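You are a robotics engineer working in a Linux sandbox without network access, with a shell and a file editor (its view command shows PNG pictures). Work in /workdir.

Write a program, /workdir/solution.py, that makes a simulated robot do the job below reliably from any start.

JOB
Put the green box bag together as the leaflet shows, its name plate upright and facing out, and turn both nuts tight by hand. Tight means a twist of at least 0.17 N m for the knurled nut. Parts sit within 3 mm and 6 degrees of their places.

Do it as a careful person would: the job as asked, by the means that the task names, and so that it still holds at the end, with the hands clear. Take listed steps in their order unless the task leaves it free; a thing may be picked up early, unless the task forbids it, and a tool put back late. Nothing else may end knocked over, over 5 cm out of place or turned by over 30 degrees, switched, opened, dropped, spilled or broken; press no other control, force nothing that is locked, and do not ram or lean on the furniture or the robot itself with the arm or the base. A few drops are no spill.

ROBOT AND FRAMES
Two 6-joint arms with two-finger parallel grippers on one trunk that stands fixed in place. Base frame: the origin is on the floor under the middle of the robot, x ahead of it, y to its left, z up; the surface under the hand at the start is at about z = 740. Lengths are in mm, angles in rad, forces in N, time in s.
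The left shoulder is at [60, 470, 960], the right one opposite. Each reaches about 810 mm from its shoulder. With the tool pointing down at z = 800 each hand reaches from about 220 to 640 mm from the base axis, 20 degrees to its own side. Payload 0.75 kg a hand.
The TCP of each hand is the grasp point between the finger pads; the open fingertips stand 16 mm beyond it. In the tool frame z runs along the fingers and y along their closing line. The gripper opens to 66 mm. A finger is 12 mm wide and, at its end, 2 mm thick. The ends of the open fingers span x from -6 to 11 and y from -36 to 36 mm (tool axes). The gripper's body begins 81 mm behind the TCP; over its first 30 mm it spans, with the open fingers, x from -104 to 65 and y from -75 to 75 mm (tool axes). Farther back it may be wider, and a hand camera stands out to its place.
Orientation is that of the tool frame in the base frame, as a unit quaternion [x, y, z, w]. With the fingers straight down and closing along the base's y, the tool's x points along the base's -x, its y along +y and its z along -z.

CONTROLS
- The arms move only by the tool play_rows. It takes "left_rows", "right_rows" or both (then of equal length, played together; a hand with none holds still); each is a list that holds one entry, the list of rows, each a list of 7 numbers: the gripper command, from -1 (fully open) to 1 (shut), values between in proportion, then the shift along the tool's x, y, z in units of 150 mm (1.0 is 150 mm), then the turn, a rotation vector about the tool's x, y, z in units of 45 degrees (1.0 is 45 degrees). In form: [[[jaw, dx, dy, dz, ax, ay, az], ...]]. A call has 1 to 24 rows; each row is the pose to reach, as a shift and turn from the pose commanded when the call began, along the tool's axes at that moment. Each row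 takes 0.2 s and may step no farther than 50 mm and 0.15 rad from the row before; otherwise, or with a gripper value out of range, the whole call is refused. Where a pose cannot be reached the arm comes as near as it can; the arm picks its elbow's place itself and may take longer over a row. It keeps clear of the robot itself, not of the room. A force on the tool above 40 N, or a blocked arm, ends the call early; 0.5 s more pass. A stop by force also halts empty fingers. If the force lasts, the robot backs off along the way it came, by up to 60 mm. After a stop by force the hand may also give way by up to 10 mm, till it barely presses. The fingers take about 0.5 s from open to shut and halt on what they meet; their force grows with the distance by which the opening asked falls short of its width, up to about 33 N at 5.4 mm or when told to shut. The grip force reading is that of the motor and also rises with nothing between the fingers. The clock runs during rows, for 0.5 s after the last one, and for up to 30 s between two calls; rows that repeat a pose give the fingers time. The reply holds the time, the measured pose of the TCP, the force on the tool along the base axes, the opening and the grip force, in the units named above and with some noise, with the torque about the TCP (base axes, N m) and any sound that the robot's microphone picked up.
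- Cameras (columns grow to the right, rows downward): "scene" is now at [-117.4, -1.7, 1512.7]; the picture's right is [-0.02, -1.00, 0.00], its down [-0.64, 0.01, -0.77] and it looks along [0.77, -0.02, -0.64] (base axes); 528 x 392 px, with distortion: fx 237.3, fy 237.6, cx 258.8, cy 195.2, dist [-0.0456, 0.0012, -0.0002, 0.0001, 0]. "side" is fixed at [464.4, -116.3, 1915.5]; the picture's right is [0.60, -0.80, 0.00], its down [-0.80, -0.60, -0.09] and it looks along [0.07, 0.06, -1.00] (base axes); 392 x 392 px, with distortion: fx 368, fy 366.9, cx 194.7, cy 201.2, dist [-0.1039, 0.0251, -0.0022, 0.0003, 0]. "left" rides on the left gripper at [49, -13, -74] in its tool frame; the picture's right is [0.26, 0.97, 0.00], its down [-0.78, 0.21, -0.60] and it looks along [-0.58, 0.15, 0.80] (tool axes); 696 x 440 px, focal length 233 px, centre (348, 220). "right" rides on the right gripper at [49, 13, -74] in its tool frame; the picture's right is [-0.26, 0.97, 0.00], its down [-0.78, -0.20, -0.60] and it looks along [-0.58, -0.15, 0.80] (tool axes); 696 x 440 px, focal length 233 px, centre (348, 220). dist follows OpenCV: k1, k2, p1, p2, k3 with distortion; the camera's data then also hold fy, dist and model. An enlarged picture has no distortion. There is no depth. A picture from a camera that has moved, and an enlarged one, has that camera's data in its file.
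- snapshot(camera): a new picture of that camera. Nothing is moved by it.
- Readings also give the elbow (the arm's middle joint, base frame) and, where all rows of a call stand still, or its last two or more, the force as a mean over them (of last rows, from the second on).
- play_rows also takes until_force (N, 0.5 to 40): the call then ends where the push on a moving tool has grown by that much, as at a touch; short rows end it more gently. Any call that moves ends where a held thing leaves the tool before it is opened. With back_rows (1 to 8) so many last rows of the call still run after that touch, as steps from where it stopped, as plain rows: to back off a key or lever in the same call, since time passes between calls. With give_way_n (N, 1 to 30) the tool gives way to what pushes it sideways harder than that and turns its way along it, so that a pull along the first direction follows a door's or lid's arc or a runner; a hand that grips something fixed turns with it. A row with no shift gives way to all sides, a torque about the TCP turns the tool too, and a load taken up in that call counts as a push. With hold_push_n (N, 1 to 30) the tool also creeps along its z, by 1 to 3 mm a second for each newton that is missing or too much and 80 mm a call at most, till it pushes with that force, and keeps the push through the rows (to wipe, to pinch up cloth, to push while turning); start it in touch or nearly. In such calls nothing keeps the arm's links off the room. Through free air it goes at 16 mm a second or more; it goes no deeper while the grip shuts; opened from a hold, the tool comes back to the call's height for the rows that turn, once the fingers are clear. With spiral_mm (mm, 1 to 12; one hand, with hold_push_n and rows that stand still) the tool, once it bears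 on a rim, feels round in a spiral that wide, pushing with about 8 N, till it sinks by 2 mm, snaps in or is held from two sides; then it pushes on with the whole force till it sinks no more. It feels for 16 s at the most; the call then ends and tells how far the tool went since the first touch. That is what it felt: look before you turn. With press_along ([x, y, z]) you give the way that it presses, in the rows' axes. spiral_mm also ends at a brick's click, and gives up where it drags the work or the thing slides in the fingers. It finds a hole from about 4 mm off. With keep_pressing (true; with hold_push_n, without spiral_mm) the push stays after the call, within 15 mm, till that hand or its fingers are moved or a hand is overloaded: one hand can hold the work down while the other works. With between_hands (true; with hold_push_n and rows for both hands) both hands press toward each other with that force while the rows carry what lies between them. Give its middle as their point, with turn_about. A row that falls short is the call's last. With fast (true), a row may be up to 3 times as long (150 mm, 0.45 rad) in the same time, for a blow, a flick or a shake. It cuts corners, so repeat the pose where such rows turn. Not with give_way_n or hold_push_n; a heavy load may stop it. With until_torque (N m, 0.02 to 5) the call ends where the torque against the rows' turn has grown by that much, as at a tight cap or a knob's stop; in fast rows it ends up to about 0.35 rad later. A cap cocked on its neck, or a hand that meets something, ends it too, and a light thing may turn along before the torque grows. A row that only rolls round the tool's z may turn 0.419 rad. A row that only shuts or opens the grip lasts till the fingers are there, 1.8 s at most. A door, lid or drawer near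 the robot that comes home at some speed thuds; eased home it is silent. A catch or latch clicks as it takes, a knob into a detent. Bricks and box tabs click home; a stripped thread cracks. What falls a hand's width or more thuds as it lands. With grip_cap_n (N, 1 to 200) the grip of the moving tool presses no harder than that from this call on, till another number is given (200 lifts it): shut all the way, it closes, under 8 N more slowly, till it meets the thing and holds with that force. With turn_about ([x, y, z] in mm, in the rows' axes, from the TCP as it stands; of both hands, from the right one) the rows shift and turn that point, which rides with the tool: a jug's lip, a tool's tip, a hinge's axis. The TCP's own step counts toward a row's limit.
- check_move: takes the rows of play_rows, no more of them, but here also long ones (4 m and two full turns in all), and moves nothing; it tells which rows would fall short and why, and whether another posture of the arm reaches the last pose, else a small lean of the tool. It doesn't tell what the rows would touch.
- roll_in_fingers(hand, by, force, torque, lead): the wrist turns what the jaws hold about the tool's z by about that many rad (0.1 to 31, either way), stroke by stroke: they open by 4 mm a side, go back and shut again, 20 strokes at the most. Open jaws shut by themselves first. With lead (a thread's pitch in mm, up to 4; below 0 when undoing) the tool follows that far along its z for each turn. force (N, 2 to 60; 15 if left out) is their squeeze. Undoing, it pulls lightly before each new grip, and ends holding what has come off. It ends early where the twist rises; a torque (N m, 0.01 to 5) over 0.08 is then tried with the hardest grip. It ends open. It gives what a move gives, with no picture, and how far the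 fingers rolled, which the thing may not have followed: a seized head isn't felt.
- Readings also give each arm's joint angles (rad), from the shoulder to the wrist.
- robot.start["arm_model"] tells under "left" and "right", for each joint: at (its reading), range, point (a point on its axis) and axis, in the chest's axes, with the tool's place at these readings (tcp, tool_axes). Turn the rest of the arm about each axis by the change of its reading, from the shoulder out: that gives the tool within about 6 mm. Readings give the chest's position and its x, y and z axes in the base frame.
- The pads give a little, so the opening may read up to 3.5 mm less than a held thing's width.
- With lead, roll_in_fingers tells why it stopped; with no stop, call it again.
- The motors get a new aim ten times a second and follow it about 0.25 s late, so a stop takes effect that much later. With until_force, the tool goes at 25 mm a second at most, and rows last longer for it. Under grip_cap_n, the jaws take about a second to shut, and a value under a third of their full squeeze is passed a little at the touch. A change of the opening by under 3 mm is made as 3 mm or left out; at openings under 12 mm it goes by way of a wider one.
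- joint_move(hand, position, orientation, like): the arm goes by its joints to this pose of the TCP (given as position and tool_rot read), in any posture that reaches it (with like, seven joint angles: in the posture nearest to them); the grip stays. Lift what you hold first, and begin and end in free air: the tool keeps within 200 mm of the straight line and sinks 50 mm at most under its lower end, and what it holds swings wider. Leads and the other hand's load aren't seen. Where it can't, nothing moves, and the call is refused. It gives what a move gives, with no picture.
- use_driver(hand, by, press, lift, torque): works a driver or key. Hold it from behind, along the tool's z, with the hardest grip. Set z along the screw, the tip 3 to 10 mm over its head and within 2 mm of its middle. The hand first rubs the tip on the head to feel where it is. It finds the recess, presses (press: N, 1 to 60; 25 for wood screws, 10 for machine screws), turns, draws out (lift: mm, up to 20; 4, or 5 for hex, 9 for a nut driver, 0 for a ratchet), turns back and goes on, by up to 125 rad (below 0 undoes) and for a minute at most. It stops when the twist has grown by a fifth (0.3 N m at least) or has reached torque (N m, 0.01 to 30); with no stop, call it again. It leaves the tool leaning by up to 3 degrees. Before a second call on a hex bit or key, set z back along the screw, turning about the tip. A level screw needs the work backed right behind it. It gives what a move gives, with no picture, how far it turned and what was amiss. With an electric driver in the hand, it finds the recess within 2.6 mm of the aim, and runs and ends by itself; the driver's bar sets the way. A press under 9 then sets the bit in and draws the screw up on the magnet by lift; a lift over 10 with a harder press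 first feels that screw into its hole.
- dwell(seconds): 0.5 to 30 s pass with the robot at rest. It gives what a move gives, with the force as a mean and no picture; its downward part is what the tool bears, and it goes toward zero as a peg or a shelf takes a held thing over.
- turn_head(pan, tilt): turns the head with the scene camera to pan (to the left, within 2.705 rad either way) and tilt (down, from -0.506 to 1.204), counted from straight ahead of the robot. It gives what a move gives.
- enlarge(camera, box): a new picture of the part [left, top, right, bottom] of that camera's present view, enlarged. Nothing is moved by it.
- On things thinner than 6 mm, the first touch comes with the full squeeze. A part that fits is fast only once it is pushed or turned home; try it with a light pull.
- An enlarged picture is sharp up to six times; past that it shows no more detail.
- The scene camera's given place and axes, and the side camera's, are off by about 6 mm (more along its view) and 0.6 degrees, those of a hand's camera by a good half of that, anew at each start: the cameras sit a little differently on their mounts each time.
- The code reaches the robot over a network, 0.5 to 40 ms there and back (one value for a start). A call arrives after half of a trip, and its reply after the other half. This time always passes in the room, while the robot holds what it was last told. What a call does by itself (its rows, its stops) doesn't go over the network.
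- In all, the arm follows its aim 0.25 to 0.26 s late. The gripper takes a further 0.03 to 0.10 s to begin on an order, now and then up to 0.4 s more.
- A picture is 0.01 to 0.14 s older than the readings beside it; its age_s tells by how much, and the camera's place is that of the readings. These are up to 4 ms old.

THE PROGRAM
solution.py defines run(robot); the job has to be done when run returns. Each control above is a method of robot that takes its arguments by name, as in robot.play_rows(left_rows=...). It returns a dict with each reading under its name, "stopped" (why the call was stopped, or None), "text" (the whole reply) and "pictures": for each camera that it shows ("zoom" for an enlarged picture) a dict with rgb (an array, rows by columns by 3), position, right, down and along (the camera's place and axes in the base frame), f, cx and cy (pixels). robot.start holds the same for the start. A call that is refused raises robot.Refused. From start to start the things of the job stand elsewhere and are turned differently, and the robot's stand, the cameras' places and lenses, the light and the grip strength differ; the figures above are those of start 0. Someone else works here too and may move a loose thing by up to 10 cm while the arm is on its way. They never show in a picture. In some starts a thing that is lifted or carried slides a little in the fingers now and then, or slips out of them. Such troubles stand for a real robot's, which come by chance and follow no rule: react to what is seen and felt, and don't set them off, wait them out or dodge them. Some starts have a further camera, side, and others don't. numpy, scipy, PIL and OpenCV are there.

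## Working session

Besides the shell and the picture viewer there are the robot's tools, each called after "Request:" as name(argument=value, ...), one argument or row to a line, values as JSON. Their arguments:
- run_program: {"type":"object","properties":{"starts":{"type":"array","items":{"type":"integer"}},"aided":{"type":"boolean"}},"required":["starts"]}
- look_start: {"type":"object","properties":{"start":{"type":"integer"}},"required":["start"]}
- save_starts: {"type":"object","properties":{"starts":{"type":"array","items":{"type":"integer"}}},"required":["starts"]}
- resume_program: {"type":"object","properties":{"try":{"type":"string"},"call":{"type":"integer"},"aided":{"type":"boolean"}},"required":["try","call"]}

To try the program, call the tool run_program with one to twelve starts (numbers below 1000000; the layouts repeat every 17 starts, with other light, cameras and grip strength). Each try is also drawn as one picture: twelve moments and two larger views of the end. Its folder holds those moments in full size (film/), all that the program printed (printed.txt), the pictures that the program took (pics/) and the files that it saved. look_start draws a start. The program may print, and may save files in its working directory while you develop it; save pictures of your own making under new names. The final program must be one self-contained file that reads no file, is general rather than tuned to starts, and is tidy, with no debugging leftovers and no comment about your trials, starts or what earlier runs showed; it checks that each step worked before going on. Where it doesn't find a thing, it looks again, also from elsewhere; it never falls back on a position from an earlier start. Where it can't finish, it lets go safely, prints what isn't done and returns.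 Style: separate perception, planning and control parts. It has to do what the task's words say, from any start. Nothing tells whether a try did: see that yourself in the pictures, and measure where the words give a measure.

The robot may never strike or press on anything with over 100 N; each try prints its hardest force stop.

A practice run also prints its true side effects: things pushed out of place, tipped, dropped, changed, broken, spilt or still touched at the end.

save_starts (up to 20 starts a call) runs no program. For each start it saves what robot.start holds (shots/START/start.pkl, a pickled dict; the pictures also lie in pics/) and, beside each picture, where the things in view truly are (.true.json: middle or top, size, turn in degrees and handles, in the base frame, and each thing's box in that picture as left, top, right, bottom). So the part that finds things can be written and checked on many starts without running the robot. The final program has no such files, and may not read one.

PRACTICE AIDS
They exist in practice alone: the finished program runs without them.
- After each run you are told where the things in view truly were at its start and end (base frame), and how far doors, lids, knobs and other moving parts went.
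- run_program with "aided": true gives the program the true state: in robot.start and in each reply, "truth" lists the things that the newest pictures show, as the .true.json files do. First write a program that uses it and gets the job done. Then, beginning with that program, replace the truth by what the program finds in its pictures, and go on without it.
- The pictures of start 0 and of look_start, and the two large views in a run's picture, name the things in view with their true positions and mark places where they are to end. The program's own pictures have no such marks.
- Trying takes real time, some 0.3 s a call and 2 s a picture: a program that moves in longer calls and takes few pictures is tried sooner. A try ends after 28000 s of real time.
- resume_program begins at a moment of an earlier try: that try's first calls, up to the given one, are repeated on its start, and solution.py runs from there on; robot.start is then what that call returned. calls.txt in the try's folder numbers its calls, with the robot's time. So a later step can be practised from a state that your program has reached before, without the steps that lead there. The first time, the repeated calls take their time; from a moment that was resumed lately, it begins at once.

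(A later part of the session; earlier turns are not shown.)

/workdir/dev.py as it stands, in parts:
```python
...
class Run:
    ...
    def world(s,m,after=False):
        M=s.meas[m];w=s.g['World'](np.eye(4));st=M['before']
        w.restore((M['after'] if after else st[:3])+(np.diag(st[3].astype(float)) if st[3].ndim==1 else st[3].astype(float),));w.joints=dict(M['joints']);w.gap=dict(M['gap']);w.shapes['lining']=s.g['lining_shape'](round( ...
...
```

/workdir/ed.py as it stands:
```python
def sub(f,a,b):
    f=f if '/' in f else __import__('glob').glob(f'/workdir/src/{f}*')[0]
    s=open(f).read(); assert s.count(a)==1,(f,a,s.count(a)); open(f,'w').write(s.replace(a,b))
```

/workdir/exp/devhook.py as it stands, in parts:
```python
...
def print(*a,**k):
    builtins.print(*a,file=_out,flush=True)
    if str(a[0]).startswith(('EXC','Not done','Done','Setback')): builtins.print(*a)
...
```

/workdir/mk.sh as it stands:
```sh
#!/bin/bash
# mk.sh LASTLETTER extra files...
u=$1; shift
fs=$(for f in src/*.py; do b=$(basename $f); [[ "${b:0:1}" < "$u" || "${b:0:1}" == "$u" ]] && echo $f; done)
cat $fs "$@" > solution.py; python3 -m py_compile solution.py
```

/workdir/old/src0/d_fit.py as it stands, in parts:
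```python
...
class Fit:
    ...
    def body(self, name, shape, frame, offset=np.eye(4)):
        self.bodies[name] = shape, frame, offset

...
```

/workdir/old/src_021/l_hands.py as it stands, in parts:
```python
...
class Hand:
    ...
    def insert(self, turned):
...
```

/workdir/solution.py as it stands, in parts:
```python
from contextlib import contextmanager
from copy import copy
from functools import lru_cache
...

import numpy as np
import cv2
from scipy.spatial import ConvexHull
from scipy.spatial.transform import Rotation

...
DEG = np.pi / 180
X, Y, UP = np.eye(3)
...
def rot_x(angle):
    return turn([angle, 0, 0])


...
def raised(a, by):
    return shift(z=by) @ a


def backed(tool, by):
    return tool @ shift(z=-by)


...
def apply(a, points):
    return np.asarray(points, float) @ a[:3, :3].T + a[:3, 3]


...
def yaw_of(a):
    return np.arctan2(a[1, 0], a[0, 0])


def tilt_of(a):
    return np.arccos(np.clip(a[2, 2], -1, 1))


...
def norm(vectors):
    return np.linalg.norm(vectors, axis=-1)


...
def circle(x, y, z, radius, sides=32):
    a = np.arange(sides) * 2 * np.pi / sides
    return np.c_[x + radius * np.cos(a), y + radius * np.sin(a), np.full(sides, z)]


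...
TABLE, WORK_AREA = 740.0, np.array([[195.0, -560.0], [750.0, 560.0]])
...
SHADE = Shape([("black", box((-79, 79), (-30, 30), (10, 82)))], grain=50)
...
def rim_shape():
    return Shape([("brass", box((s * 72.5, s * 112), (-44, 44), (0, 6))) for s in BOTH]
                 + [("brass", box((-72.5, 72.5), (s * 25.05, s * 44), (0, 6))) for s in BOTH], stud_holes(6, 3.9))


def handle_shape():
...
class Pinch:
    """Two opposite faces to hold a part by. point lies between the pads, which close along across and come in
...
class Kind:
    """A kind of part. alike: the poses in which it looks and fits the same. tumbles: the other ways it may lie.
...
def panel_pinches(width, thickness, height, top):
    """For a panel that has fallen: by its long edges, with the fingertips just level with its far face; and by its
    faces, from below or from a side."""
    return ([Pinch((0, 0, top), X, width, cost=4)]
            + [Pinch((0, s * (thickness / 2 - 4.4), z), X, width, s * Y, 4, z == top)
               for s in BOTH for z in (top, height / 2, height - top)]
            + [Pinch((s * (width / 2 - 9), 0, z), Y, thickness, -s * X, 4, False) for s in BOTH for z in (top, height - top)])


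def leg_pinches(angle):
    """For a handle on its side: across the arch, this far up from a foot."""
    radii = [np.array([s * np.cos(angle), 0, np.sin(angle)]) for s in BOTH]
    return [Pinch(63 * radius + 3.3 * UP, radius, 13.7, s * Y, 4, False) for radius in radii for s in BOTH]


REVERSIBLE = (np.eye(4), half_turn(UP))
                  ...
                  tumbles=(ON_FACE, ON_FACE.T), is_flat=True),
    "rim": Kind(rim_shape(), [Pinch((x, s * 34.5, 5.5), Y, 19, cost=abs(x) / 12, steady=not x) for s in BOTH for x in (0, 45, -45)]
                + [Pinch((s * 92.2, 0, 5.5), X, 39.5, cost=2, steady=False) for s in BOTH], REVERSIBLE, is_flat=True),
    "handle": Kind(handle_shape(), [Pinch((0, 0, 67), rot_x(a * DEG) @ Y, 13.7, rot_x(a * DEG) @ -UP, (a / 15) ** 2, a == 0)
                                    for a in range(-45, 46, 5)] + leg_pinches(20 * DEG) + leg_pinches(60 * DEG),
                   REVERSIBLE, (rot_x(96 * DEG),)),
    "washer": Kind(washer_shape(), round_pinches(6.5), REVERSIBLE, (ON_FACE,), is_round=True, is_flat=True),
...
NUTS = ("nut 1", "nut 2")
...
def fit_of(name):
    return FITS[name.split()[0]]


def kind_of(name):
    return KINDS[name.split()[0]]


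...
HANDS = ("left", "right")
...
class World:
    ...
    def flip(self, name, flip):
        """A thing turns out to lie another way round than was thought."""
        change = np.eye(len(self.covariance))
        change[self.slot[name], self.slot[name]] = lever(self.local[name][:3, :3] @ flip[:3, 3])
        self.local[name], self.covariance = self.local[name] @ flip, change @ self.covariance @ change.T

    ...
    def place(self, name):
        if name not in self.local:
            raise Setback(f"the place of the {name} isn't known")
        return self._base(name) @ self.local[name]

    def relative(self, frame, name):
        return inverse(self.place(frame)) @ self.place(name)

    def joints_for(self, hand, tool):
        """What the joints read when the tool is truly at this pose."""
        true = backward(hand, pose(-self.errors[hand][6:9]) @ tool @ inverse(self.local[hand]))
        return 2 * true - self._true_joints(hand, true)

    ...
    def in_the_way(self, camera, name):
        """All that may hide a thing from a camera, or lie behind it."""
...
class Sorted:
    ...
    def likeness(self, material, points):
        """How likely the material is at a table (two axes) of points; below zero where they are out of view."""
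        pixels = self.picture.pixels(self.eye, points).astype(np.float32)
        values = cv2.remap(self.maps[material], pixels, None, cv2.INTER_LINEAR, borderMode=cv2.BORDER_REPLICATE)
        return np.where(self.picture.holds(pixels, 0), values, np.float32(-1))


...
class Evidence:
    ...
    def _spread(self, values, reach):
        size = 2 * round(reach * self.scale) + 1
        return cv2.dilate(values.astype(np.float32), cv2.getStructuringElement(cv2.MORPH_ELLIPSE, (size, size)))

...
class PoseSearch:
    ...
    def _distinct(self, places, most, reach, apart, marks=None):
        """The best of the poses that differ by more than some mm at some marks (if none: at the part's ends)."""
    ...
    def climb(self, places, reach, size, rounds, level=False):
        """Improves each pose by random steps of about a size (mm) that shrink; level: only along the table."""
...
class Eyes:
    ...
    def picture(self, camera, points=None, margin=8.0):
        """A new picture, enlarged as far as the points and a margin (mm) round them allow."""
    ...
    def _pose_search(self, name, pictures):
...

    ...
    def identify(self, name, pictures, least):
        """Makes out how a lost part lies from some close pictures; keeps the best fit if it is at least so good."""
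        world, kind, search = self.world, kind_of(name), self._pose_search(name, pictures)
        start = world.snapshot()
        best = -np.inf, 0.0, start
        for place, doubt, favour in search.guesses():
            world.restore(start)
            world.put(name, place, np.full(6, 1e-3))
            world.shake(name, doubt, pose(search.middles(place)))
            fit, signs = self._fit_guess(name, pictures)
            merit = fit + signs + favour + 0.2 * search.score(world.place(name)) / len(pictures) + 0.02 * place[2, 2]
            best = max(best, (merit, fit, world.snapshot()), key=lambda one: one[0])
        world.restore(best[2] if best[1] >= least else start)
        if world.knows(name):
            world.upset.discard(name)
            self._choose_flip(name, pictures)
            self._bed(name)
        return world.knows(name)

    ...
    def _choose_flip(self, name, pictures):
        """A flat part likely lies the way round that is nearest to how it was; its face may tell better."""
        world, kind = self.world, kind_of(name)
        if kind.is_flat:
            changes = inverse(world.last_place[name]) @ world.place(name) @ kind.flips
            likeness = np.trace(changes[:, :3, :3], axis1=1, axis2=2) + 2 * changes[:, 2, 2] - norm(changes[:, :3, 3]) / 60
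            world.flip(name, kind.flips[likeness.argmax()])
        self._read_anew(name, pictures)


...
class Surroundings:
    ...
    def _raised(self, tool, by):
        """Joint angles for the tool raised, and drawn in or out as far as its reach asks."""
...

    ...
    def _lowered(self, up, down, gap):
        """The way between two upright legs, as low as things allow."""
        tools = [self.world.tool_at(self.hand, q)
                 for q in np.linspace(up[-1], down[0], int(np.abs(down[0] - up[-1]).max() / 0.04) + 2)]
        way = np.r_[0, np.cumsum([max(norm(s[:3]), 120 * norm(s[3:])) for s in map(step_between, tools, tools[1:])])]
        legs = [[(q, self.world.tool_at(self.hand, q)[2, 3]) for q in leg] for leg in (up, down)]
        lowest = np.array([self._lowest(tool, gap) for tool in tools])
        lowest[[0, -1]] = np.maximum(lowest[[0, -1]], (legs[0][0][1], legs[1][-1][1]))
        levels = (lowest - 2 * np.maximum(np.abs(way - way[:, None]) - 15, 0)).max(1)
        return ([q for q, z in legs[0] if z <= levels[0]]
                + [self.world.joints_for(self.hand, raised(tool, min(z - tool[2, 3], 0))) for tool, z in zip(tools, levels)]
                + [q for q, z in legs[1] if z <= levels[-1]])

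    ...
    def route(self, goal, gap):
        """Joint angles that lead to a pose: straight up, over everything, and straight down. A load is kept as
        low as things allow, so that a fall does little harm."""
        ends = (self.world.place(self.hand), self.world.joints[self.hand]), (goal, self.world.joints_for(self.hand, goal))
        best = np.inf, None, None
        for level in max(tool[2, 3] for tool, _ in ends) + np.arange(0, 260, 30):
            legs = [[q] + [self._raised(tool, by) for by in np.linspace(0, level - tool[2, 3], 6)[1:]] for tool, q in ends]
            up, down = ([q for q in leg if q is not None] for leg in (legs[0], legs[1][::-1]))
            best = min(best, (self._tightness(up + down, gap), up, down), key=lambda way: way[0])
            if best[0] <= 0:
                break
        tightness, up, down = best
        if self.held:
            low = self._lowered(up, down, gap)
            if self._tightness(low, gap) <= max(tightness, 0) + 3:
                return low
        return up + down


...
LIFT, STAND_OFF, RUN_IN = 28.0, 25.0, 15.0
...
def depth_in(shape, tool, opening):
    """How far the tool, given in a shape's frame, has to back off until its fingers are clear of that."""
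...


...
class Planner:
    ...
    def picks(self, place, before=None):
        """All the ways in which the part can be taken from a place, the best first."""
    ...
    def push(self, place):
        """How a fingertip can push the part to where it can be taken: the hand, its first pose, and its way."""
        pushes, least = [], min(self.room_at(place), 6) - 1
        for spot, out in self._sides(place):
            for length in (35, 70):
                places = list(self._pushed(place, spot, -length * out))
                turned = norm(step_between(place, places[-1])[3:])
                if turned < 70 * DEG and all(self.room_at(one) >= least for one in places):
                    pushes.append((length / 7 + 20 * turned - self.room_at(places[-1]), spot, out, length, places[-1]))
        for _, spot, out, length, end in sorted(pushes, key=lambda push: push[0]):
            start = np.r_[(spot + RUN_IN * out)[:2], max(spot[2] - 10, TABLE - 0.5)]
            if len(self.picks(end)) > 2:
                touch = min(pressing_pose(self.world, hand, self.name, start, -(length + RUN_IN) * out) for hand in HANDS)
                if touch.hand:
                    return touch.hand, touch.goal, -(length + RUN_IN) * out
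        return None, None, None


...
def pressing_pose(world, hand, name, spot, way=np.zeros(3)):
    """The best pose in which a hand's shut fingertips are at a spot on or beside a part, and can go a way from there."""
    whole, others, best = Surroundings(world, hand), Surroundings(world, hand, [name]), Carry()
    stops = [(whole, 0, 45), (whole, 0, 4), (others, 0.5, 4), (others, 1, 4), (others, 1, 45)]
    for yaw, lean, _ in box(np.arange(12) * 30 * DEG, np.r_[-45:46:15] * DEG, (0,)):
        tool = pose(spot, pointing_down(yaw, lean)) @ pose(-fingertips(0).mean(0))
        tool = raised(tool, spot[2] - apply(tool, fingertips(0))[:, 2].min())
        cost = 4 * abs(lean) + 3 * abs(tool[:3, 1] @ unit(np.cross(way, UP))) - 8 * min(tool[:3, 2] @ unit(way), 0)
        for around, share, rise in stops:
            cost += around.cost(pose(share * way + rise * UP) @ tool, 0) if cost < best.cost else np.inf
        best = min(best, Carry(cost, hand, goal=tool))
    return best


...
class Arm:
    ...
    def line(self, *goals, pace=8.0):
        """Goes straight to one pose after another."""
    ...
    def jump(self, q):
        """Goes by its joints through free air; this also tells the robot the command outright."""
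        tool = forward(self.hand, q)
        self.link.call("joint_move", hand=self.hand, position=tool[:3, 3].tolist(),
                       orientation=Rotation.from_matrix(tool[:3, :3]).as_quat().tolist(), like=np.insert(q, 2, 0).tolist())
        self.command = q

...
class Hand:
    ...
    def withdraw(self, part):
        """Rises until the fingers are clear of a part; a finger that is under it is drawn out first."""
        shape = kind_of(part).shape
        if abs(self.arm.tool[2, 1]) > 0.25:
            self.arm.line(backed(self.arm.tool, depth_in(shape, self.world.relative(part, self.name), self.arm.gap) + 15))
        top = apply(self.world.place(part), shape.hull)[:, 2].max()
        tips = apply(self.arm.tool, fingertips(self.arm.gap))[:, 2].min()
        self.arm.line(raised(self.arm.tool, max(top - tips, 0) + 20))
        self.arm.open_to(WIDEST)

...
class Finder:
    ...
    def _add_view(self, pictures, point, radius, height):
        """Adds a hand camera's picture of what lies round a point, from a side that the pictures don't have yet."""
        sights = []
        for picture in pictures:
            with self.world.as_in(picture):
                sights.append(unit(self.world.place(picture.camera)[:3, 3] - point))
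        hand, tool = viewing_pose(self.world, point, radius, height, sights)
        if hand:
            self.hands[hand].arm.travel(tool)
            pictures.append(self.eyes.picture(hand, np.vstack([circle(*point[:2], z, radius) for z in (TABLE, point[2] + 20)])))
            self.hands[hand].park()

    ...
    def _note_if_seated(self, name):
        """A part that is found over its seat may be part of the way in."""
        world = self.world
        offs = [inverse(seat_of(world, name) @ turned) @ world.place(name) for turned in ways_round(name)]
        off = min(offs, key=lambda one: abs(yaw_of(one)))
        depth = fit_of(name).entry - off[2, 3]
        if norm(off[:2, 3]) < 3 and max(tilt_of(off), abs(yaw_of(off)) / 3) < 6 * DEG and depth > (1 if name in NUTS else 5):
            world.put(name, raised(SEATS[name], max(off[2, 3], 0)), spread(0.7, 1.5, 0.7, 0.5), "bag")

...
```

```bash
cd /workdir && cat src/g_search.py
```

```text
# =============================================================================
# Perception: finding things on the table by colour and outline
# =============================================================================

MAYBE = 0.3
# Hue (degrees, as against the table's colour), its range, and the least strength of colour.
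HUES = {"green": (152, 25, 0.2), "red": (-3, 20, 0.45), "brass": (72, 10, 0.3), "tan": (56, 9, 0.17),
        "amber": (47, 13, 0.42)}


def template(bodies, count=110):
    """Points just inside and a little outside the outer edges of some (shape, pose) bodies, with their materials."""
    columns = []
    for shape, place in bodies:
        inside, outside = (shape.at + way * unit(shape.n1 + shape.n2) for way in (-2.0, 5.0))
        hull = ConvexHull(shape.points).equations
        exposed = (outside @ hull[:, :3].T + hull[:, 3]).max(1) > 2
        telling = shape.trusted & (shape.outer < 0) & (shape.inner != MATERIAL["steel"])
        columns.append((apply(place, inside), apply(place, outside), shape.inner, shape.length * telling * (0.1 + exposed)))
    inside, outside, materials, lengths = map(np.concatenate, zip(*columns))
    sums = np.cumsum(lengths / np.sqrt(np.bincount(materials, lengths)[materials] + 1e-9))
    pick = np.searchsorted(sums, (np.arange(count) + 0.5) / count * sums[-1])
    return inside[pick], outside[pick], materials[pick]


def likenesses(tones, table_tones):
    """For each material, how much a picture's tones look like it, going by tones that are mostly the table's."""
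    tones = tones - np.median(table_tones[table_tones[:, 2] >= np.percentile(table_tones[:, 2], 40)], 0)
    hue, strength, dark = np.arctan2(tones[..., 1], tones[..., 0]), norm(tones[..., :2]), tones[..., 2] < -0.75
    maps = {name: np.exp(-0.5 * (wrapped(hue - middle * DEG) / (reach * DEG)) ** 4)
            * np.clip(2 * strength / least - 1.3, 0, 1) for name, (middle, reach, least) in HUES.items()}
    maps["brass"] = np.maximum(maps["brass"], (tones[..., 2] > -0.1) & (strength > 0.25) & (abs(hue - 1.6) < 0.45))
    maps["steel"] = np.clip((-tones[..., :2] @ (0.88, 0.47) - 0.018) / 0.035, 0, 1) * (tones[..., 1] < 0.04)
    maps["table"] = np.exp(-(strength / 0.075) ** 4) * ~dark * (1 - maps["steel"])
    maps["black"] = dark & (strength < 0.17)
    return {MATERIAL[name]: values.astype(np.float32) for name, values in maps.items()}


class Sorted:
    """A picture sorted into materials. What is dark or taken up by a known body may hide anything."""

    def __init__(self, picture, eye, known):
        self.picture, self.eye = picture, eye
        table = picture.pixels(eye, box(*np.linspace(*WORK_AREA, 60).T, (TABLE,)))[None]
        maps = likenesses(tone(picture.smooth), tone(picture.colours(table))[picture.holds(table)])
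        unknown = self._taken_up(known) | (maps[MATERIAL["black"]] > 0)
        self.maps = {material: np.where(unknown, np.float32(MAYBE), values) for material, values in maps.items()}

    def _taken_up(self, bodies):
        mask = np.zeros(self.picture.size[::-1], np.uint8)
        for shape, place in bodies:
            for corners in shape.corners:
                corners = apply(place, corners)
                if apply(inverse(self.eye), corners)[:, 2].min() > 20:
                    cv2.fillConvexPoly(mask, cv2.convexHull(self.picture.pixels(self.eye, corners).astype(np.int32)), 1)
        return cv2.dilate(mask, np.ones((5, 5), np.uint8)) > 0

    def likeness(self, material, points):
        """How likely the material is at a table (two axes) of points; below zero where they are out of view."""
        pixels = self.picture.pixels(self.eye, points).astype(np.float32)
        values = cv2.remap(self.maps[material], pixels, None, cv2.INTER_LINEAR, borderMode=cv2.BORDER_REPLICATE)
        return np.where(self.picture.holds(pixels, 0), values, np.float32(-1))


class Overview:
    """Some pictures of the table, in which to try a thing at every place and turn."""

    CELL, BORDER = 3.0, 50

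    def __init__(self, pictures, world, known):
        self.views = [Sorted(picture, world.place(picture.camera), world.bodies(known)) for picture in pictures]
        low, high = WORK_AREA[0] - self.BORDER * self.CELL, WORK_AREA[1] + self.BORDER * self.CELL
        self.grid = np.stack(np.meshgrid(*map(np.arange, low, high, [self.CELL] * 2), indexing="ij"), -1)
        self.levels = {}

    def _likeness(self, material, points):
        values = np.max([view.likeness(material, points) for view in self.views], 0)
        return np.where(values < 0, np.float32(MAYBE), values)

    def _level(self, material, z):
        if (material, z) not in self.levels:
            points = np.dstack([self.grid, np.full(self.grid.shape[:2], TABLE + z)])
            self.levels[material, z] = self._likeness(material, points)
        return self.levels[material, z]

    def score(self, bodies):
        """How much of some bodies shows at their place; well under MAYBE means that they aren't there."""
        points, _, materials = template(bodies)
        return sum(self._likeness(m, points[None, materials == m]).sum() for m in set(materials)) / len(points)

    def matches(self, bodies, turns, most=3):
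        """The best (score, pose) for a group of bodies that stands on the table, at one of the turns."""
        inside, outside, materials = template(bodies)
        rows, columns = np.array(self.grid.shape[:2]) - 2 * self.BORDER
        scores = np.zeros((len(turns), rows, columns), np.float32)
        for points, weight in ((outside, -0.5), (inside, 1.0)):
            levels = [self._level(m, 3 * round(z / 3)) for m, z in zip(materials, points[:, 2])]
            for score, yaw in zip(scores, turns):
                cells = np.round((points @ rot_z(yaw).T)[:, :2] / self.CELL).astype(int) + self.BORDER
                score += weight / len(points) * sum(level[i:i + rows, j:j + columns] for level, (i, j) in zip(levels, cells))
        found = []
        for _ in range(most):
            k, i, j = np.unravel_index(scores.argmax(), scores.shape)
            at = self.grid[i + self.BORDER, j + self.BORDER]
            found.append((scores[k, i, j], pose((*at, TABLE), rot_z(turns[k]))))
            scores[:, max(i - 6, 0):i + 7, max(j - 6, 0):j + 7] = 0
        return [(score, place) for score, place in found if score > 0.25]


def guesses(overview, name, load):
    """Poses that the colours suggest for a thing that stands upright and carries a load of parts, best first."""
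    kind = kind_of(name)
    loads = [(kind_of(part).shape, offset) for part, offset in load.items()
             if name != "bag" or part in ("rim", "handle")]
    turns = [0.0] if kind.is_round else np.arange(0, 360 / len(kind.alike), 4) * DEG
    return [place for _, place in overview.matches([(kind.shape, np.eye(4))] + loads, turns)]


# =============================================================================
# Perception: finding a part that may lie anyhow
# =============================================================================

class Evidence:
    """Where a picture shows each material and the known things don't account for it (up to 1), and where they do
    account for what it shows (down to -1)."""

    STEP = 2

    def __init__(self, picture, world):
        self.picture, self.eye = picture, world.place(picture.camera)
        grid = np.dstack(np.meshgrid(*(np.arange(0, n, self.STEP) for n in picture.size)))
        self.rays = np.dstack([(grid - picture.centre) / picture.f, np.ones(grid.shape[:2])]) @ self.eye[:3, :3].T
        origin, bodies = self.eye[:3, 3], [body for body in world.in_the_way(picture.camera, None) if body[0] is not SHADE]
        depth, expected = (a.reshape(grid.shape[:2]) for a in cast(bodies, origin, self.rays.reshape(-1, 3))[:2])
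        to_table = (TABLE - origin[2]) / np.minimum(self.rays[..., 2], -1e-3)
        spots = (origin + self.rays * to_table[..., None])[..., :2]
        bare = np.isinf(depth) & ((spots > WORK_AREA[0] - 20) & (spots < WORK_AREA[1])).all(-1)
        self.depth = np.minimum(depth, to_table).astype(np.float32)
        self.scale = picture.f / self.STEP / np.median(to_table)
        tones = tone(picture.colours(grid))
        maps = likenesses(tones, tones[bare] if bare.sum() > 300 else tones.reshape(-1, 3))
        looks = maps | {MATERIAL["steel"]: 1.0}
        known = np.max([self._spread(expected == m, 2.5) * looks[m] for m in np.unique(expected)], 0)
        maps[MATERIAL["glass"]] = np.maximum(known, 0.3 * (tones[..., 2] > np.median(tones[..., 2]) - 0.75))
        maps[MATERIAL["steel"]] = np.maximum(0.7 * known, maps[MATERIAL["steel"]])
        sharp = np.array([(maps.get(m, known) - known) * (bare | np.isfinite(depth)) for m in MATERIAL.values()])
        sharp = np.array([np.minimum(values, cv2.medianBlur(values, 3)) for values in sharp.astype(np.float32)])
        self.maps = {reach: np.array([cv2.GaussianBlur(self._spread(values, reach), (0, 0), max(reach * self.scale, 0.6))
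                                      for values in sharp]) for reach in (3.0, 1.2, 0.0)}

    def _spread(self, values, reach):
        size = 2 * round(reach * self.scale) + 1
        return cv2.dilate(values.astype(np.float32), cv2.getStructuringElement(cv2.MORPH_ELLIPSE, (size, size)))

    def score(self, places, skin, reach):
        """How well some poses of a skin cover what is unaccounted for; about 1 if all of it is in plain view."""
        points, normals, materials = skin
        seen = (inverse(self.eye) @ places).astype(np.float32)
        at = points.astype(np.float32) @ seen[:, :3, :3].transpose(0, 2, 1) + seen[:, None, :3, 3]
        facing = -np.einsum("npk,npk->np", normals.astype(np.float32) @ seen[:, :3, :3].transpose(0, 2, 1), at) / norm(at)
        depth, (rows, columns) = np.maximum(at[..., 2], 1), self.depth.shape
        u, v = ((at[..., k] / depth * self.picture.f + self.picture.centre[k]) / self.STEP + 0.5 for k in (0, 1))
        inside = (u > 0) & (u < columns) & (v > 0) & (v < rows) & (depth > 20)
        cell = np.where(inside, v.astype(int) * columns + u.astype(int), 0)
        values = self.maps[reach].reshape(len(MATERIAL), -1)[materials, cell]
        return 4 * np.mean(values * np.maximum(facing, 0) * (inside & (depth < self.depth.ravel()[cell] + 6)), 1)


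@lru_cache(None)
def skin_of(kind):
    points, normals, materials = kind.shape.skin(260 if kind is KINDS["mirror"] else 160)
    if kind is KINDS["mirror"]:
        materials = np.where((np.abs(points - kind.shape.middle)[:, ::2] < GLASS).all(1), MATERIAL["glass"], materials)
    return points, normals, materials


def on_table(shape, places, height=0.0):
    """The poses raised or lowered until the shape's lowest point is at a height over the table."""
    places = places.copy()
    places[..., 2, 3] = TABLE + height - (places[..., 2, :3] @ shape.hull.T).min(-1)
    return places


def height_of(shape, places):
    return places[..., 2, 3] - on_table(shape, places)[..., 2, 3]


class PoseSearch:
    """Tries a part in all poses against the evidence of some pictures, not far from where it was last known."""

    def __init__(self, name, views, near):
        self.kind, self.views, self.near = kind_of(name), views, near
        self.shape, self.skin, self.rng = self.kind.shape, skin_of(self.kind), np.random.default_rng(0)

    def middles(self, places):
        return places[..., :3, :3] @ self.shape.middle + places[..., :3, 3]

    def score(self, places, reach=0.0):
        flat = places.reshape(-1, 4, 4)
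        total = np.concatenate([sum(view.score(part, self.skin, reach) for view in self.views)
                                for part in np.array_split(flat, len(flat) // 2000 + 1)])
        far = np.maximum(norm((self.middles(flat) - self.near)[:, :2]) - 150, 0)
        return (total - far / 2000 - np.minimum(height_of(self.shape, flat), 30) / 200).reshape(places.shape[:-2])

    def _seeds(self, view, count):
        """Poses that put some point of the part on a telling pixel; most of them rest on the table."""
        rng, (points, _, materials) = self.rng, self.skin
        material = np.bincount(materials[materials != MATERIAL["glass"]]).argmax()
        chances = np.maximum(view.maps[0.0][material] - 0.2, 1e-9).ravel().astype(float)
        rays = view.rays.reshape(-1, 3)[rng.choice(len(chances), count, p=chances / chances.sum())]
        tilts = rng.normal(size=(count, 3)) * rng.choice([0, 0, 0.15, 0.4, 2], count)[:, None]
        places = np.array(self.kind.rests)[rng.integers(len(self.kind.rests), size=count)]
        places[:, :3, :3] = (Rotation.from_rotvec(np.outer(rng.uniform(0, 2 * np.pi, count), UP))
                             * Rotation.from_rotvec(tilts)).as_matrix() @ places[:, :3, :3]
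        places = on_table(self.shape, places, rng.uniform(0, 125, count) * (rng.random(count) < 0.25))
        offsets = np.einsum("nij,nj->ni", places[:, :3, :3], rng.choice(points[materials == material], count))
        ways = (places[:, 2, 3] + offsets[:, 2] - view.eye[2, 3]) / np.minimum(rays[:, 2], -1e-3)
        places[:, :3, 3] = view.eye[:3, 3] + rays * ways[:, None] - offsets
        return places

    def _distinct(self, places, most, reach, apart, marks=None):
        """The best of the poses that differ by more than some mm at some marks (if none: at the part's ends)."""
        places = places[np.argsort(-self.score(places, reach))[:1500]]
        if marks is None:
            axis = np.outer((0, 1), self.shape.high * UP)
            marks = axis if self.kind.is_round else box(*zip(self.shape.low, self.shape.high))
        outline = np.array([(places @ alike)[:, :3] @ np.c_[marks, np.ones(len(marks))].T for alike in self.kind.alike])
        left, picked = np.ones(len(places), bool), []
        while left.any() and len(picked) < most:
            picked.append(left.argmax())
            left &= np.linalg.norm(outline - outline[0, picked[-1]], axis=2).max(2).min(0) > apart
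        return places[picked]

    def climb(self, places, reach, size, rounds, level=False):
        """Improves each pose by random steps of about a size (mm) that shrink; level: only along the table."""
        ways = np.r_[1, 1, 1 - level, np.r_[1 - level, 1 - level, 1] / np.clip(self.shape.high[0], 8, 45)]
        for size in size * np.geomspace(1, 0.4, rounds):
            steps = self.rng.normal(size=(len(places), 36, 6)) * size * ways * (self.rng.random((len(places), 36, 6)) < 0.6)
            steps[:, 0] = 0
            trials = np.repeat(places[:, None], 36, 1)
            turns = Rotation.from_rotvec(steps[..., 3:].reshape(-1, 3)).as_matrix().reshape(-1, 36, 3, 3)
            trials[..., :3, :3] = turns @ trials[..., :3, :3]
            trials[..., :3, 3] += self.middles(places)[:, None] + steps[..., :3] - self.middles(trials)
            trials = on_table(self.shape, trials, np.maximum(height_of(self.shape, trials), 0))
            places = trials[np.arange(len(places)), self.score(trials, reach).argmax(1)]
        return places

    def best(self, most, by_middle=False):
        """The poses that fit best, however the part may be supported; by_middle: each at a spot of its own."""
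        size, spots = min(norm(self.shape.high - self.shape.low) / 14, 8), self.shape.middle[None] if by_middle else None
        places = np.vstack([self._seeds(view, 16000 // len(self.views)) for view in self.views])
        for count, reach, step, rounds in ((50, 3.0, 1, 7), (20, 1.2, 0.5, 9), (10, 0.0, 0.25, 12)):
            places = self.climb(self._distinct(places, count, reach, (1 + step) * size, spots), reach, step * size, rounds)
        return self._distinct(places, most, 0.0, 50 if by_middle else 1.5 * size, spots)

    def _at_rest(self, rest, middle):
        """Poses in one of the ways to rest on the table. Colours tell where a round part is, but hardly its turn."""
        yaws = np.arange(0, 360, 360 if self.kind.is_round and is_upright(rest) else 24) * DEG
        places = np.array([pose((0, 0, TABLE), rot_z(yaw)) @ rest for yaw in yaws])
        places[:, :2, 3] += (middle - self.middles(places))[:, :2]
        if self.kind.is_round:
            return places
        places = self.climb(self.climb(places, 3.0, 8, 8, True), 1.2, 2, 6, True)
        return self._distinct(self.climb(places, 0.0, 1, 6, True), 2, 0.0, 12)

    def guesses(self):
        """Poses for the edges to choose from, each with how far it may be off and how much it is favoured."""
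        kind, free = self.kind, list(self.best(3))
        resting = [place for rest in kind.rests for place in self._at_rest(rest, self.middles(free[0]))]
        found = [(place @ flip, spread(2, 2, 4, 4), 0.0) for place in free + resting * (not kind.is_round)
                 for flip in kind.flips[:1 if kind.is_flat else 2]]
        found += [(place, spread(2, 0.2, 0.1, 0.1) if is_upright(place) else spread(2, 0.5, 4, 8), 0.05)
                  for place in resting * kind.is_round]
        return [guess for guess in found if self.score(guess[0]) > 0.55 * self.score(free[0])]


# =============================================================================
# Perception: which way up a part is
# =============================================================================

def surface(picture, world, name, points):
    """The log brightness at a table (two axes) of points on a part, and which of them are in plain view."""
    eye, points = world.place(picture.camera), apply(world.place(name), points)
    pixels = picture.pixels(eye, points)
    hidden = cast(world.in_the_way(picture.camera, name), eye[:3, 3], points.reshape(-1, 3) - eye[:3, 3])[0] < 1
    return tone(picture.colours(pixels))[..., 2], picture.holds(pixels) & ~hidden.reshape(points.shape[:2])


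def hole_shows(picture, world, nut):
    """Up to 1 if a nut is dark where its hole should show, down to -1 if it isn't."""
    facing = -unit(world.relative(nut, picture.camera)[:3, 3])[2]
    tones, clear = surface(picture, world, nut, np.array([circle(0, 0, 0, radius) for radius in (2, 3.7, 5.5, 7)]))
    if facing < 0.25 or clear.mean() < 0.6:
        return 0.0
    return facing * np.clip((np.median(tones[2:]) - np.median(tones[:2], 1).min()) / 0.45 - 1, -1, 1)


class Face:
    """The face of a flat part that is turned to a camera, as a table of log brightness: rows z, columns x. flips
    tells the two ways that the part may truly lie if this is its front: as in the table, or upside down."""

    def __init__(self, picture, world, name, xs, zs):
        kind = kind_of(name)
        view = world.relative(name, picture.camera)[:3, 3] - kind.shape.middle
        self.is_front = view[1] < 0
        self.flips = kind.flips[:2] if self.is_front else kind.flips[2:]
        points = np.dstack(np.broadcast_arrays(xs, kind.shape.low[1], zs[:, None]))
        self.tones, self.clear = surface(picture, world, name, apply(self.flips[0], points))
        self.detail = picture.f * abs(view[1]) / (view @ view)  # pixels to the mm


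def strokes(values):
    return cv2.GaussianBlur(values, (0, 0), 0.8) - cv2.GaussianBlur(values, (0, 0), 3.5, sigmaY=0.8)


def lettering_fit(tones, clear):
    """The best correlation of some tones with the lettering, which may be a little off their middle."""
    model = strokes(np.repeat(LETTERING, 2, 0))
    found, weights = -strokes(np.ascontiguousarray(tones)) * clear, np.ascontiguousarray(clear, np.float32)
    product, power, model_power = (cv2.matchTemplate(a, b, cv2.TM_CCORR) for a, b in (
        (found, model), (found ** 2, np.ones_like(model)), (weights, model ** 2)))
    return (product / np.sqrt(np.maximum(power * model_power, 1e-9))).max()


def read_lettering(picture, world, name):
    """The flip that the plate's pose needs (None if the picture doesn't tell), and whether that settles it."""
    face = Face(picture, world, name, np.arange(-21.25, 21.5, 0.5), np.arange(22.75, 9, -0.5))
    clear = cv2.erode(face.clear.astype(np.uint8), np.ones((5, 11), np.uint8)) > 0
    if face.detail < 0.7 or clear[8:20].mean() < 0.3:
        return None, False
    fits = np.array([lettering_fit(face.tones[::way, ::way], clear[::way, ::way]) for way in BOTH])
    if fits.max() > 0.6 and np.ptp(fits) > 0.15:
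        return face.flips[fits.argmax()], True
    blank = fits.max() < 0.45 and clear.mean() > 0.6 and strokes(face.tones)[clear].std() < 0.022
    return kind_of(name).flips[2] if blank and face.is_front else None, False


def read_flare(picture, world, name):
    """The same for a divider, whose groove flares at the top: there the groove's sides lie farther out."""
    face = Face(picture, world, name, np.arange(-8, 8.1, 0.25), np.arange(89, 0.9, -0.5))
    if face.detail < 1.8 or not face.clear[[0, 20, -21, -1]].all():
        return None, False
    slopes, flares = np.gradient(face.tones, axis=1), []
    for rows in (slopes, slopes[::-1]):
        end, plain = rows[1:4].mean(0), rows[12:20].mean(0)
        flares.append(sum((np.roll(end, -way * 5) - end)[side] @ plain[side] / (plain[14:51] @ plain[14:51])
                          for way, side in ((-1, slice(14, 28)), (1, slice(37, 51)))))
    return (face.flips[np.argmax(flares)], True) if np.ptp(flares) > 0.25 else (None, False)


READERS = {"plate": read_lettering, "divider 1": read_flare, "divider 2": read_flare}
```

```bash
cd /workdir && cp -r src /tmp/src_039 && PYTHONPATH=. python3 - <<'E'
from ed import sub
sub('a','''from contextlib import contextmanager
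''','''"""Puts the green box bag together as its leaflet shows, and turns both nuts tight.

Models      the shapes of the parts, how they are held and where they sit; the arms and fingers
Perception  finds things by colour, measures them by their edges, and learns the arms' and cameras' errors
Planning    chooses hand, grip and way, by other places on the table where a part has to change hands or be righted
Control     moves the arms in spite of sag and friction, puts parts in by sight, turns the nuts by feel
The job     takes the steps in order, checks each, and tries anew after a setback
"""

from contextlib import contextmanager
''')
sub('a','''import numpy as np
import cv2
''','''import cv2
import numpy as np
''')
sub('c','''            + [Pinch((s * (width / 2 - 9), 0, z), Y, thickness, -s * X, 4, False) for s in BOTH for z in (top, height - top)])''',
'''            + [Pinch((s * (width / 2 - 9), 0, z), Y, thickness, -s * X, 4, False)
               for s in BOTH for z in (top, height - top)])''')
sub('c','''    "rim": Kind(rim_shape(), [Pinch((x, s * 34.5, 5.5), Y, 19, cost=abs(x) / 12, steady=not x) for s in BOTH for x in (0, 45, -45)]
''','''    "rim": Kind(rim_shape(), [Pinch((x, s * 34.5, 5.5), Y, 19, cost=abs(x) / 12, steady=not x)
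                              for s in BOTH for x in (0, 45, -45)]
''')
sub('c','''    "handle": Kind(handle_shape(), [Pinch((0, 0, 67), rot_x(a * DEG) @ Y, 13.7, rot_x(a * DEG) @ -UP, (a / 15) ** 2, a == 0)
                                    for a in range(-45, 46, 5)] + leg_pinches(20 * DEG) + leg_pinches(60 * DEG),
                   REVERSIBLE, (rot_x(96 * DEG),)),''','''    "handle": Kind(handle_shape(), crown_pinches() + leg_pinches(20 * DEG) + leg_pinches(60 * DEG),
                   REVERSIBLE, (rot_x(96 * DEG),)),''')
sub('c','''def leg_pinches(angle):''','''def crown_pinches():
    """For the top of the handle's arch, from straight above or from aside."""
    return [Pinch((0, 0, 67), rot_x(a * DEG) @ Y, 13.7, rot_x(a * DEG) @ -UP, (a / 15) ** 2, a == 0)
            for a in range(-45, 46, 5)]


def leg_pinches(angle):''')
sub('g','''        columns.append((apply(place, inside), apply(place, outside), shape.inner, shape.length * telling * (0.1 + exposed)))''',
'''        weights = shape.length * telling * (0.1 + exposed)
        columns.append((apply(place, inside), apply(place, outside), shape.inner, weights))''')
sub('g','''                score += weight / len(points) * sum(level[i:i + rows, j:j + columns] for level, (i, j) in zip(levels, cells))''',
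'''                total = sum(level[i:i + rows, j:j + columns] for level, (i, j) in zip(levels, cells))
                score += weight / len(points) * total''')
sub('g','''        origin, bodies = self.eye[:3, 3], [body for body in world.in_the_way(picture.camera, None) if body[0] is not SHADE]
''','''        origin = self.eye[:3, 3]
        bodies = [body for body in world.in_the_way(picture.camera, None) if body[0] is not SHADE]
''')
sub('g','''        self.maps = {reach: np.array([cv2.GaussianBlur(self._spread(values, reach), (0, 0), max(reach * self.scale, 0.6))
                                      for values in sharp]) for reach in (3.0, 1.2, 0.0)}
''','''        self.maps = {reach: np.array([self._soften(values, reach) for values in sharp]) for reach in (3.0, 1.2, 0.0)}
''')
sub('g','''    def score(self, places, skin, reach):''','''    def _soften(self, values, reach):
        return cv2.GaussianBlur(self._spread(values, reach), (0, 0), max(reach * self.scale, 0.6))

    def score(self, places, skin, reach):''')
sub('g','''        at = points.astype(np.float32) @ seen[:, :3, :3].transpose(0, 2, 1) + seen[:, None, :3, 3]
        facing = -np.einsum("npk,npk->np", normals.astype(np.float32) @ seen[:, :3, :3].transpose(0, 2, 1), at) / norm(at)''',
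'''        turns = seen[:, :3, :3].transpose(0, 2, 1)
        at = points.astype(np.float32) @ turns + seen[:, None, :3, 3]
        facing = -np.einsum("npk,npk->np", normals.astype(np.float32) @ turns, at) / norm(at)''')
sub('g','''            steps = self.rng.normal(size=(len(places), 36, 6)) * size * ways * (self.rng.random((len(places), 36, 6)) < 0.6)
''','''            steps = self.rng.normal(size=(len(places), 36, 6)) * size * ways
            steps *= self.rng.random(steps.shape) < 0.6
''')
sub('g','''        size, spots = min(norm(self.shape.high - self.shape.low) / 14, 8), self.shape.middle[None] if by_middle else None
''','''        size = min(norm(self.shape.high - self.shape.low) / 14, 8)
        spots = self.shape.middle[None] if by_middle else None
''')
sub('g','''            places = self.climb(self._distinct(places, count, reach, (1 + step) * size, spots), reach, step * size, rounds)
''','''            places = self._distinct(places, count, reach, (1 + step) * size, spots)
            places = self.climb(places, reach, step * size, rounds)
''')
sub('h','''        world, kind, search = self.world, kind_of(name), self._pose_search(name, pictures)''','''        world, search = self.world, self._pose_search(name, pictures)''')
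sub('h','''            likeness = np.trace(changes[:, :3, :3], axis1=1, axis2=2) + 2 * changes[:, 2, 2] - norm(changes[:, :3, 3]) / 60
            world.flip(name, kind.flips[likeness.argmax()])''','''            likeness = np.trace(changes[:, :3, :3], axis1=1, axis2=2) + 2 * changes[:, 2, 2]
            world.flip(name, kind.flips[np.argmax(likeness - norm(changes[:, :3, 3]) / 60)])''')
sub('i','''        return ([q for q, z in legs[0] if z <= levels[0]]
                + [self.world.joints_for(self.hand, raised(tool, min(z - tool[2, 3], 0))) for tool, z in zip(tools, levels)]
                + [q for q, z in legs[1] if z <= levels[-1]])''','''        across = [self.world.joints_for(self.hand, raised(tool, min(z - tool[2, 3], 0)))
                  for tool, z in zip(tools, levels)]
        return [q for q, z in legs[0] if z <= levels[0]] + across + [q for q, z in legs[1] if z <= levels[-1]]''')
sub('i','''        ends = (self.world.place(self.hand), self.world.joints[self.hand]), (goal, self.world.joints_for(self.hand, goal))
''','''        world, hand = self.world, self.hand
        ends = (world.place(hand), world.joints[hand]), (goal, world.joints_for(hand, goal))
''')
sub('i','''            legs = [[q] + [self._raised(tool, by) for by in np.linspace(0, level - tool[2, 3], 6)[1:]] for tool, q in ends]
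''','''            legs = [[q] + [self._raised(tool, by) for by in np.linspace(0, level - tool[2, 3], 6)[1:]]
                    for tool, q in ends]
''')
sub('j','''            start = np.r_[(spot + RUN_IN * out)[:2], max(spot[2] - 10, TABLE - 0.5)]
            if len(self.picks(end)) > 2:
                touch = min(pressing_pose(self.world, hand, self.name, start, -(length + RUN_IN) * out) for hand in HANDS)
                if touch.hand:
                    return touch.hand, touch.goal, -(length + RUN_IN) * out''','''            start, way = np.r_[(spot + RUN_IN * out)[:2], max(spot[2] - 10, TABLE - 0.5)], -(length + RUN_IN) * out
            if len(self.picks(end)) > 2:
                touch = min(pressing_pose(self.world, hand, self.name, start, way) for hand in HANDS)
                if touch.hand:
                    return touch.hand, touch.goal, way''')
sub('j','''    """The best pose in which a hand's shut fingertips are at a spot on or beside a part, and can go a way from there."""''',
'''    """The best pose that has a hand's shut fingertips at a spot on or beside a part, free to go a way from there."""''')
sub('k','''                       orientation=Rotation.from_matrix(tool[:3, :3]).as_quat().tolist(), like=np.insert(q, 2, 0).tolist())''',
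'''                       orientation=Rotation.from_matrix(tool[:3, :3]).as_quat().tolist(),
                       like=np.insert(q, 2, 0).tolist())''')
sub('l','''            self.arm.line(backed(self.arm.tool, depth_in(shape, self.world.relative(part, self.name), self.arm.gap) + 15))''',
'''            depth = depth_in(shape, self.world.relative(part, self.name), self.arm.gap)
            self.arm.line(backed(self.arm.tool, depth + 15))''')
sub('m','''            pictures.append(self.eyes.picture(hand, np.vstack([circle(*point[:2], z, radius) for z in (TABLE, point[2] + 20)])))''',
'''            room = np.vstack([circle(*point[:2], z, radius) for z in (TABLE, point[2] + 20)])
            pictures.append(self.eyes.picture(hand, room))''')
sub('m','''        depth = fit_of(name).entry - off[2, 3]
        if norm(off[:2, 3]) < 3 and max(tilt_of(off), abs(yaw_of(off)) / 3) < 6 * DEG and depth > (1 if name in NUTS else 5):''',
'''        engaged = fit_of(name).entry - off[2, 3] > (1 if name in NUTS else 5)
        if engaged and norm(off[:2, 3]) < 3 and max(tilt_of(off), abs(yaw_of(off)) / 3) < 6 * DEG:''')
E
./mk.sh m && awk 'length>120{print FILENAME": "FNR": "length}' solution.py; grep -n "#" solution.py | grep -v "# ===\|# ---" | cut -c1-170; cat t26.py | head -30; ls exp
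```

```text
26:# Geometry: poses are 4 x 4 matrices, lengths in mm, angles in rad
120:# Models: shapes made of convex pieces, and their edges
123:# Typical colour, and whether faces that look up are reliably the brighter ones.
298:# Models: the parts. x runs along a part, -y is its front, and the origin is the middle of its underside
336:# Too little light gets this deep into the bag to show any edges.
364:# The name on the plate's front, in cells 0.5 mm wide and 1 mm high.
365:LETTERING = np.array([[" .+#".index(cell) for cell in row] for row in (
368:    "  .+##+  .+#+.            .++.                                              ",
369:    "   +##+  .###.    ..  ....+++.  ...         .....    ..   ..     ..   ...   ",
370:    "   +##+. .##+.   +##+.++..+##. .+##.  ... .+++.+++  +##. .+#+.  .##. .+#+.  ",
371:    "   +##+   +##+   +##+.   .###+  +###....  +##+.+++  +##.  +##.  +##.  +##.  ",
372:    "  .###+   .###.  +##.     ###+   +###+.   +##+.     +##.  +##.  +##.  +##+  ",
373:    "  .###+   .##+.  +##.    .###+    +##+.   .##+.     +##.  +##.  +##.  +##+  ",
500:# What the two stands carry at first, and where.
503:# Where each part sits in the bag, in the leaflet's order.
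545:# Models: the robot
650:# Perception: the edges of a known shape in a picture
800:# Perception: where everything is, and how surely
826:    ARM_ERRORS = np.r_[[0.025] * 6, 5, 5, 5, 0.001, 0.0015, 0.004, 0.004]  # joint zeros, base shift, sag
1066:# Perception: finding things on the table by colour and outline
1070:# Hue (degrees, as against the table's colour), its range, and the least strength of colour.
1186:# Perception: finding a part that may lie anyhow
1351:# Perception: which way up a part is
1382:        self.detail = picture.f * abs(view[1]) / (view @ view)  # pixels to the mm
1428:# Perception: taking pictures and keeping the world up to date
1431:# How a thing may have moved unseen: a swing round the closing line of the fingers, and a doubt.
1480:        proves_swing = 0.87 if name in NUTS else 0.72  # a nut is nearly a ball
1649:# Planning: keeping clear of things
1792:# Planning: which hand takes a part, how, and where to
1799:WORK_PLACE = pose((264, 12, TABLE), rot_z(-90 * DEG))  # where both arms reach the bag well
2146:# Control: the arms
2367:# Control: what a hand does with a part
2571:# Control: putting a part in
2670:# Control: the nuts
2675:SNUG, ENOUGH_TWIST, TIGHT = 0.08, 0.22, 0.34  # N m as read, of which about 0.03 is the wrist's own friction
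2795:# The job: finding things
2891:# The job: its steps
from dev import *
load_src(globals(),'m')
def world_at(run,k=-1):
    d=pickle.load(open(rundir(run)+'/dev.pkl','rb'));I=d['ids'][k];w=World(np.eye(4));w.restore(I['snap']);w.joints=dict(HOME);w.gap={h:66. for h in HANDS}
    return w,I['name'],I['call']
if __name__=='__main__':
  for run in ('032_start1','032_start2','032_start5'):
    w,n,c=world_at(run);P=Planner(w,n);place=w.place(n);print(run,n,place[:3,3],'room',P.room_at(place))
    t=time.time();P.picks(place);print('time',time.time()-t)
    rows=[]
    for least,hand,grip in P._grips(place):
        tool=place@grip.tool;A=P.around[hand];q=w.joints_for(hand,tool);back=backed(tool,grip.depth+STAND_OFF)
        rows.append((hand,grip.pinch.frame[:3,3],round(grip.lean/DEG),round(room_in_joints(q),2),round(A.finger_room(tool,grip.opening),1),round(A.finger_room(tool,grip.width+8),1),round(A.body_room(tool,q),1),A.reaches(raised(tool,50))))
    rows=[r for r in rows if r[3]>0 and r[-1]]
    for r in sorted(rows,key=lambda r:-min(r[4],r[6]-5))[:5]: print(r)
devhook.py
droplab.py
drops.py
e1.py
e2.py
e3.py
e4.py
e5.py
e6.py
e7.py
lib0.py
lib1.py
models0.py
nut1.py
nutlab.py
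resume.py
strip.py
```

```bash
cd /workdir && PYTHONPATH=. python3 - <<'E'
from ed import sub
sub('f','''        yield
        self.joints, self.gap = now
''','''        try:
            yield
        finally:
            self.joints, self.gap = now
''')
sub('m','''            except Setback as setback:
                print(f"Setback: {setback}")''','''            except (Setback, ArithmeticError, LookupError, ValueError) as setback:
                print(f"Setback: {setback}")''')
E
./mk.sh m exp/devhook.py && echo built; df -h /workdir | tail -1; du -sh runs
```

```text
built
/dev/vda        252G  6.1G   76G   8% /
4.6G	runs
```

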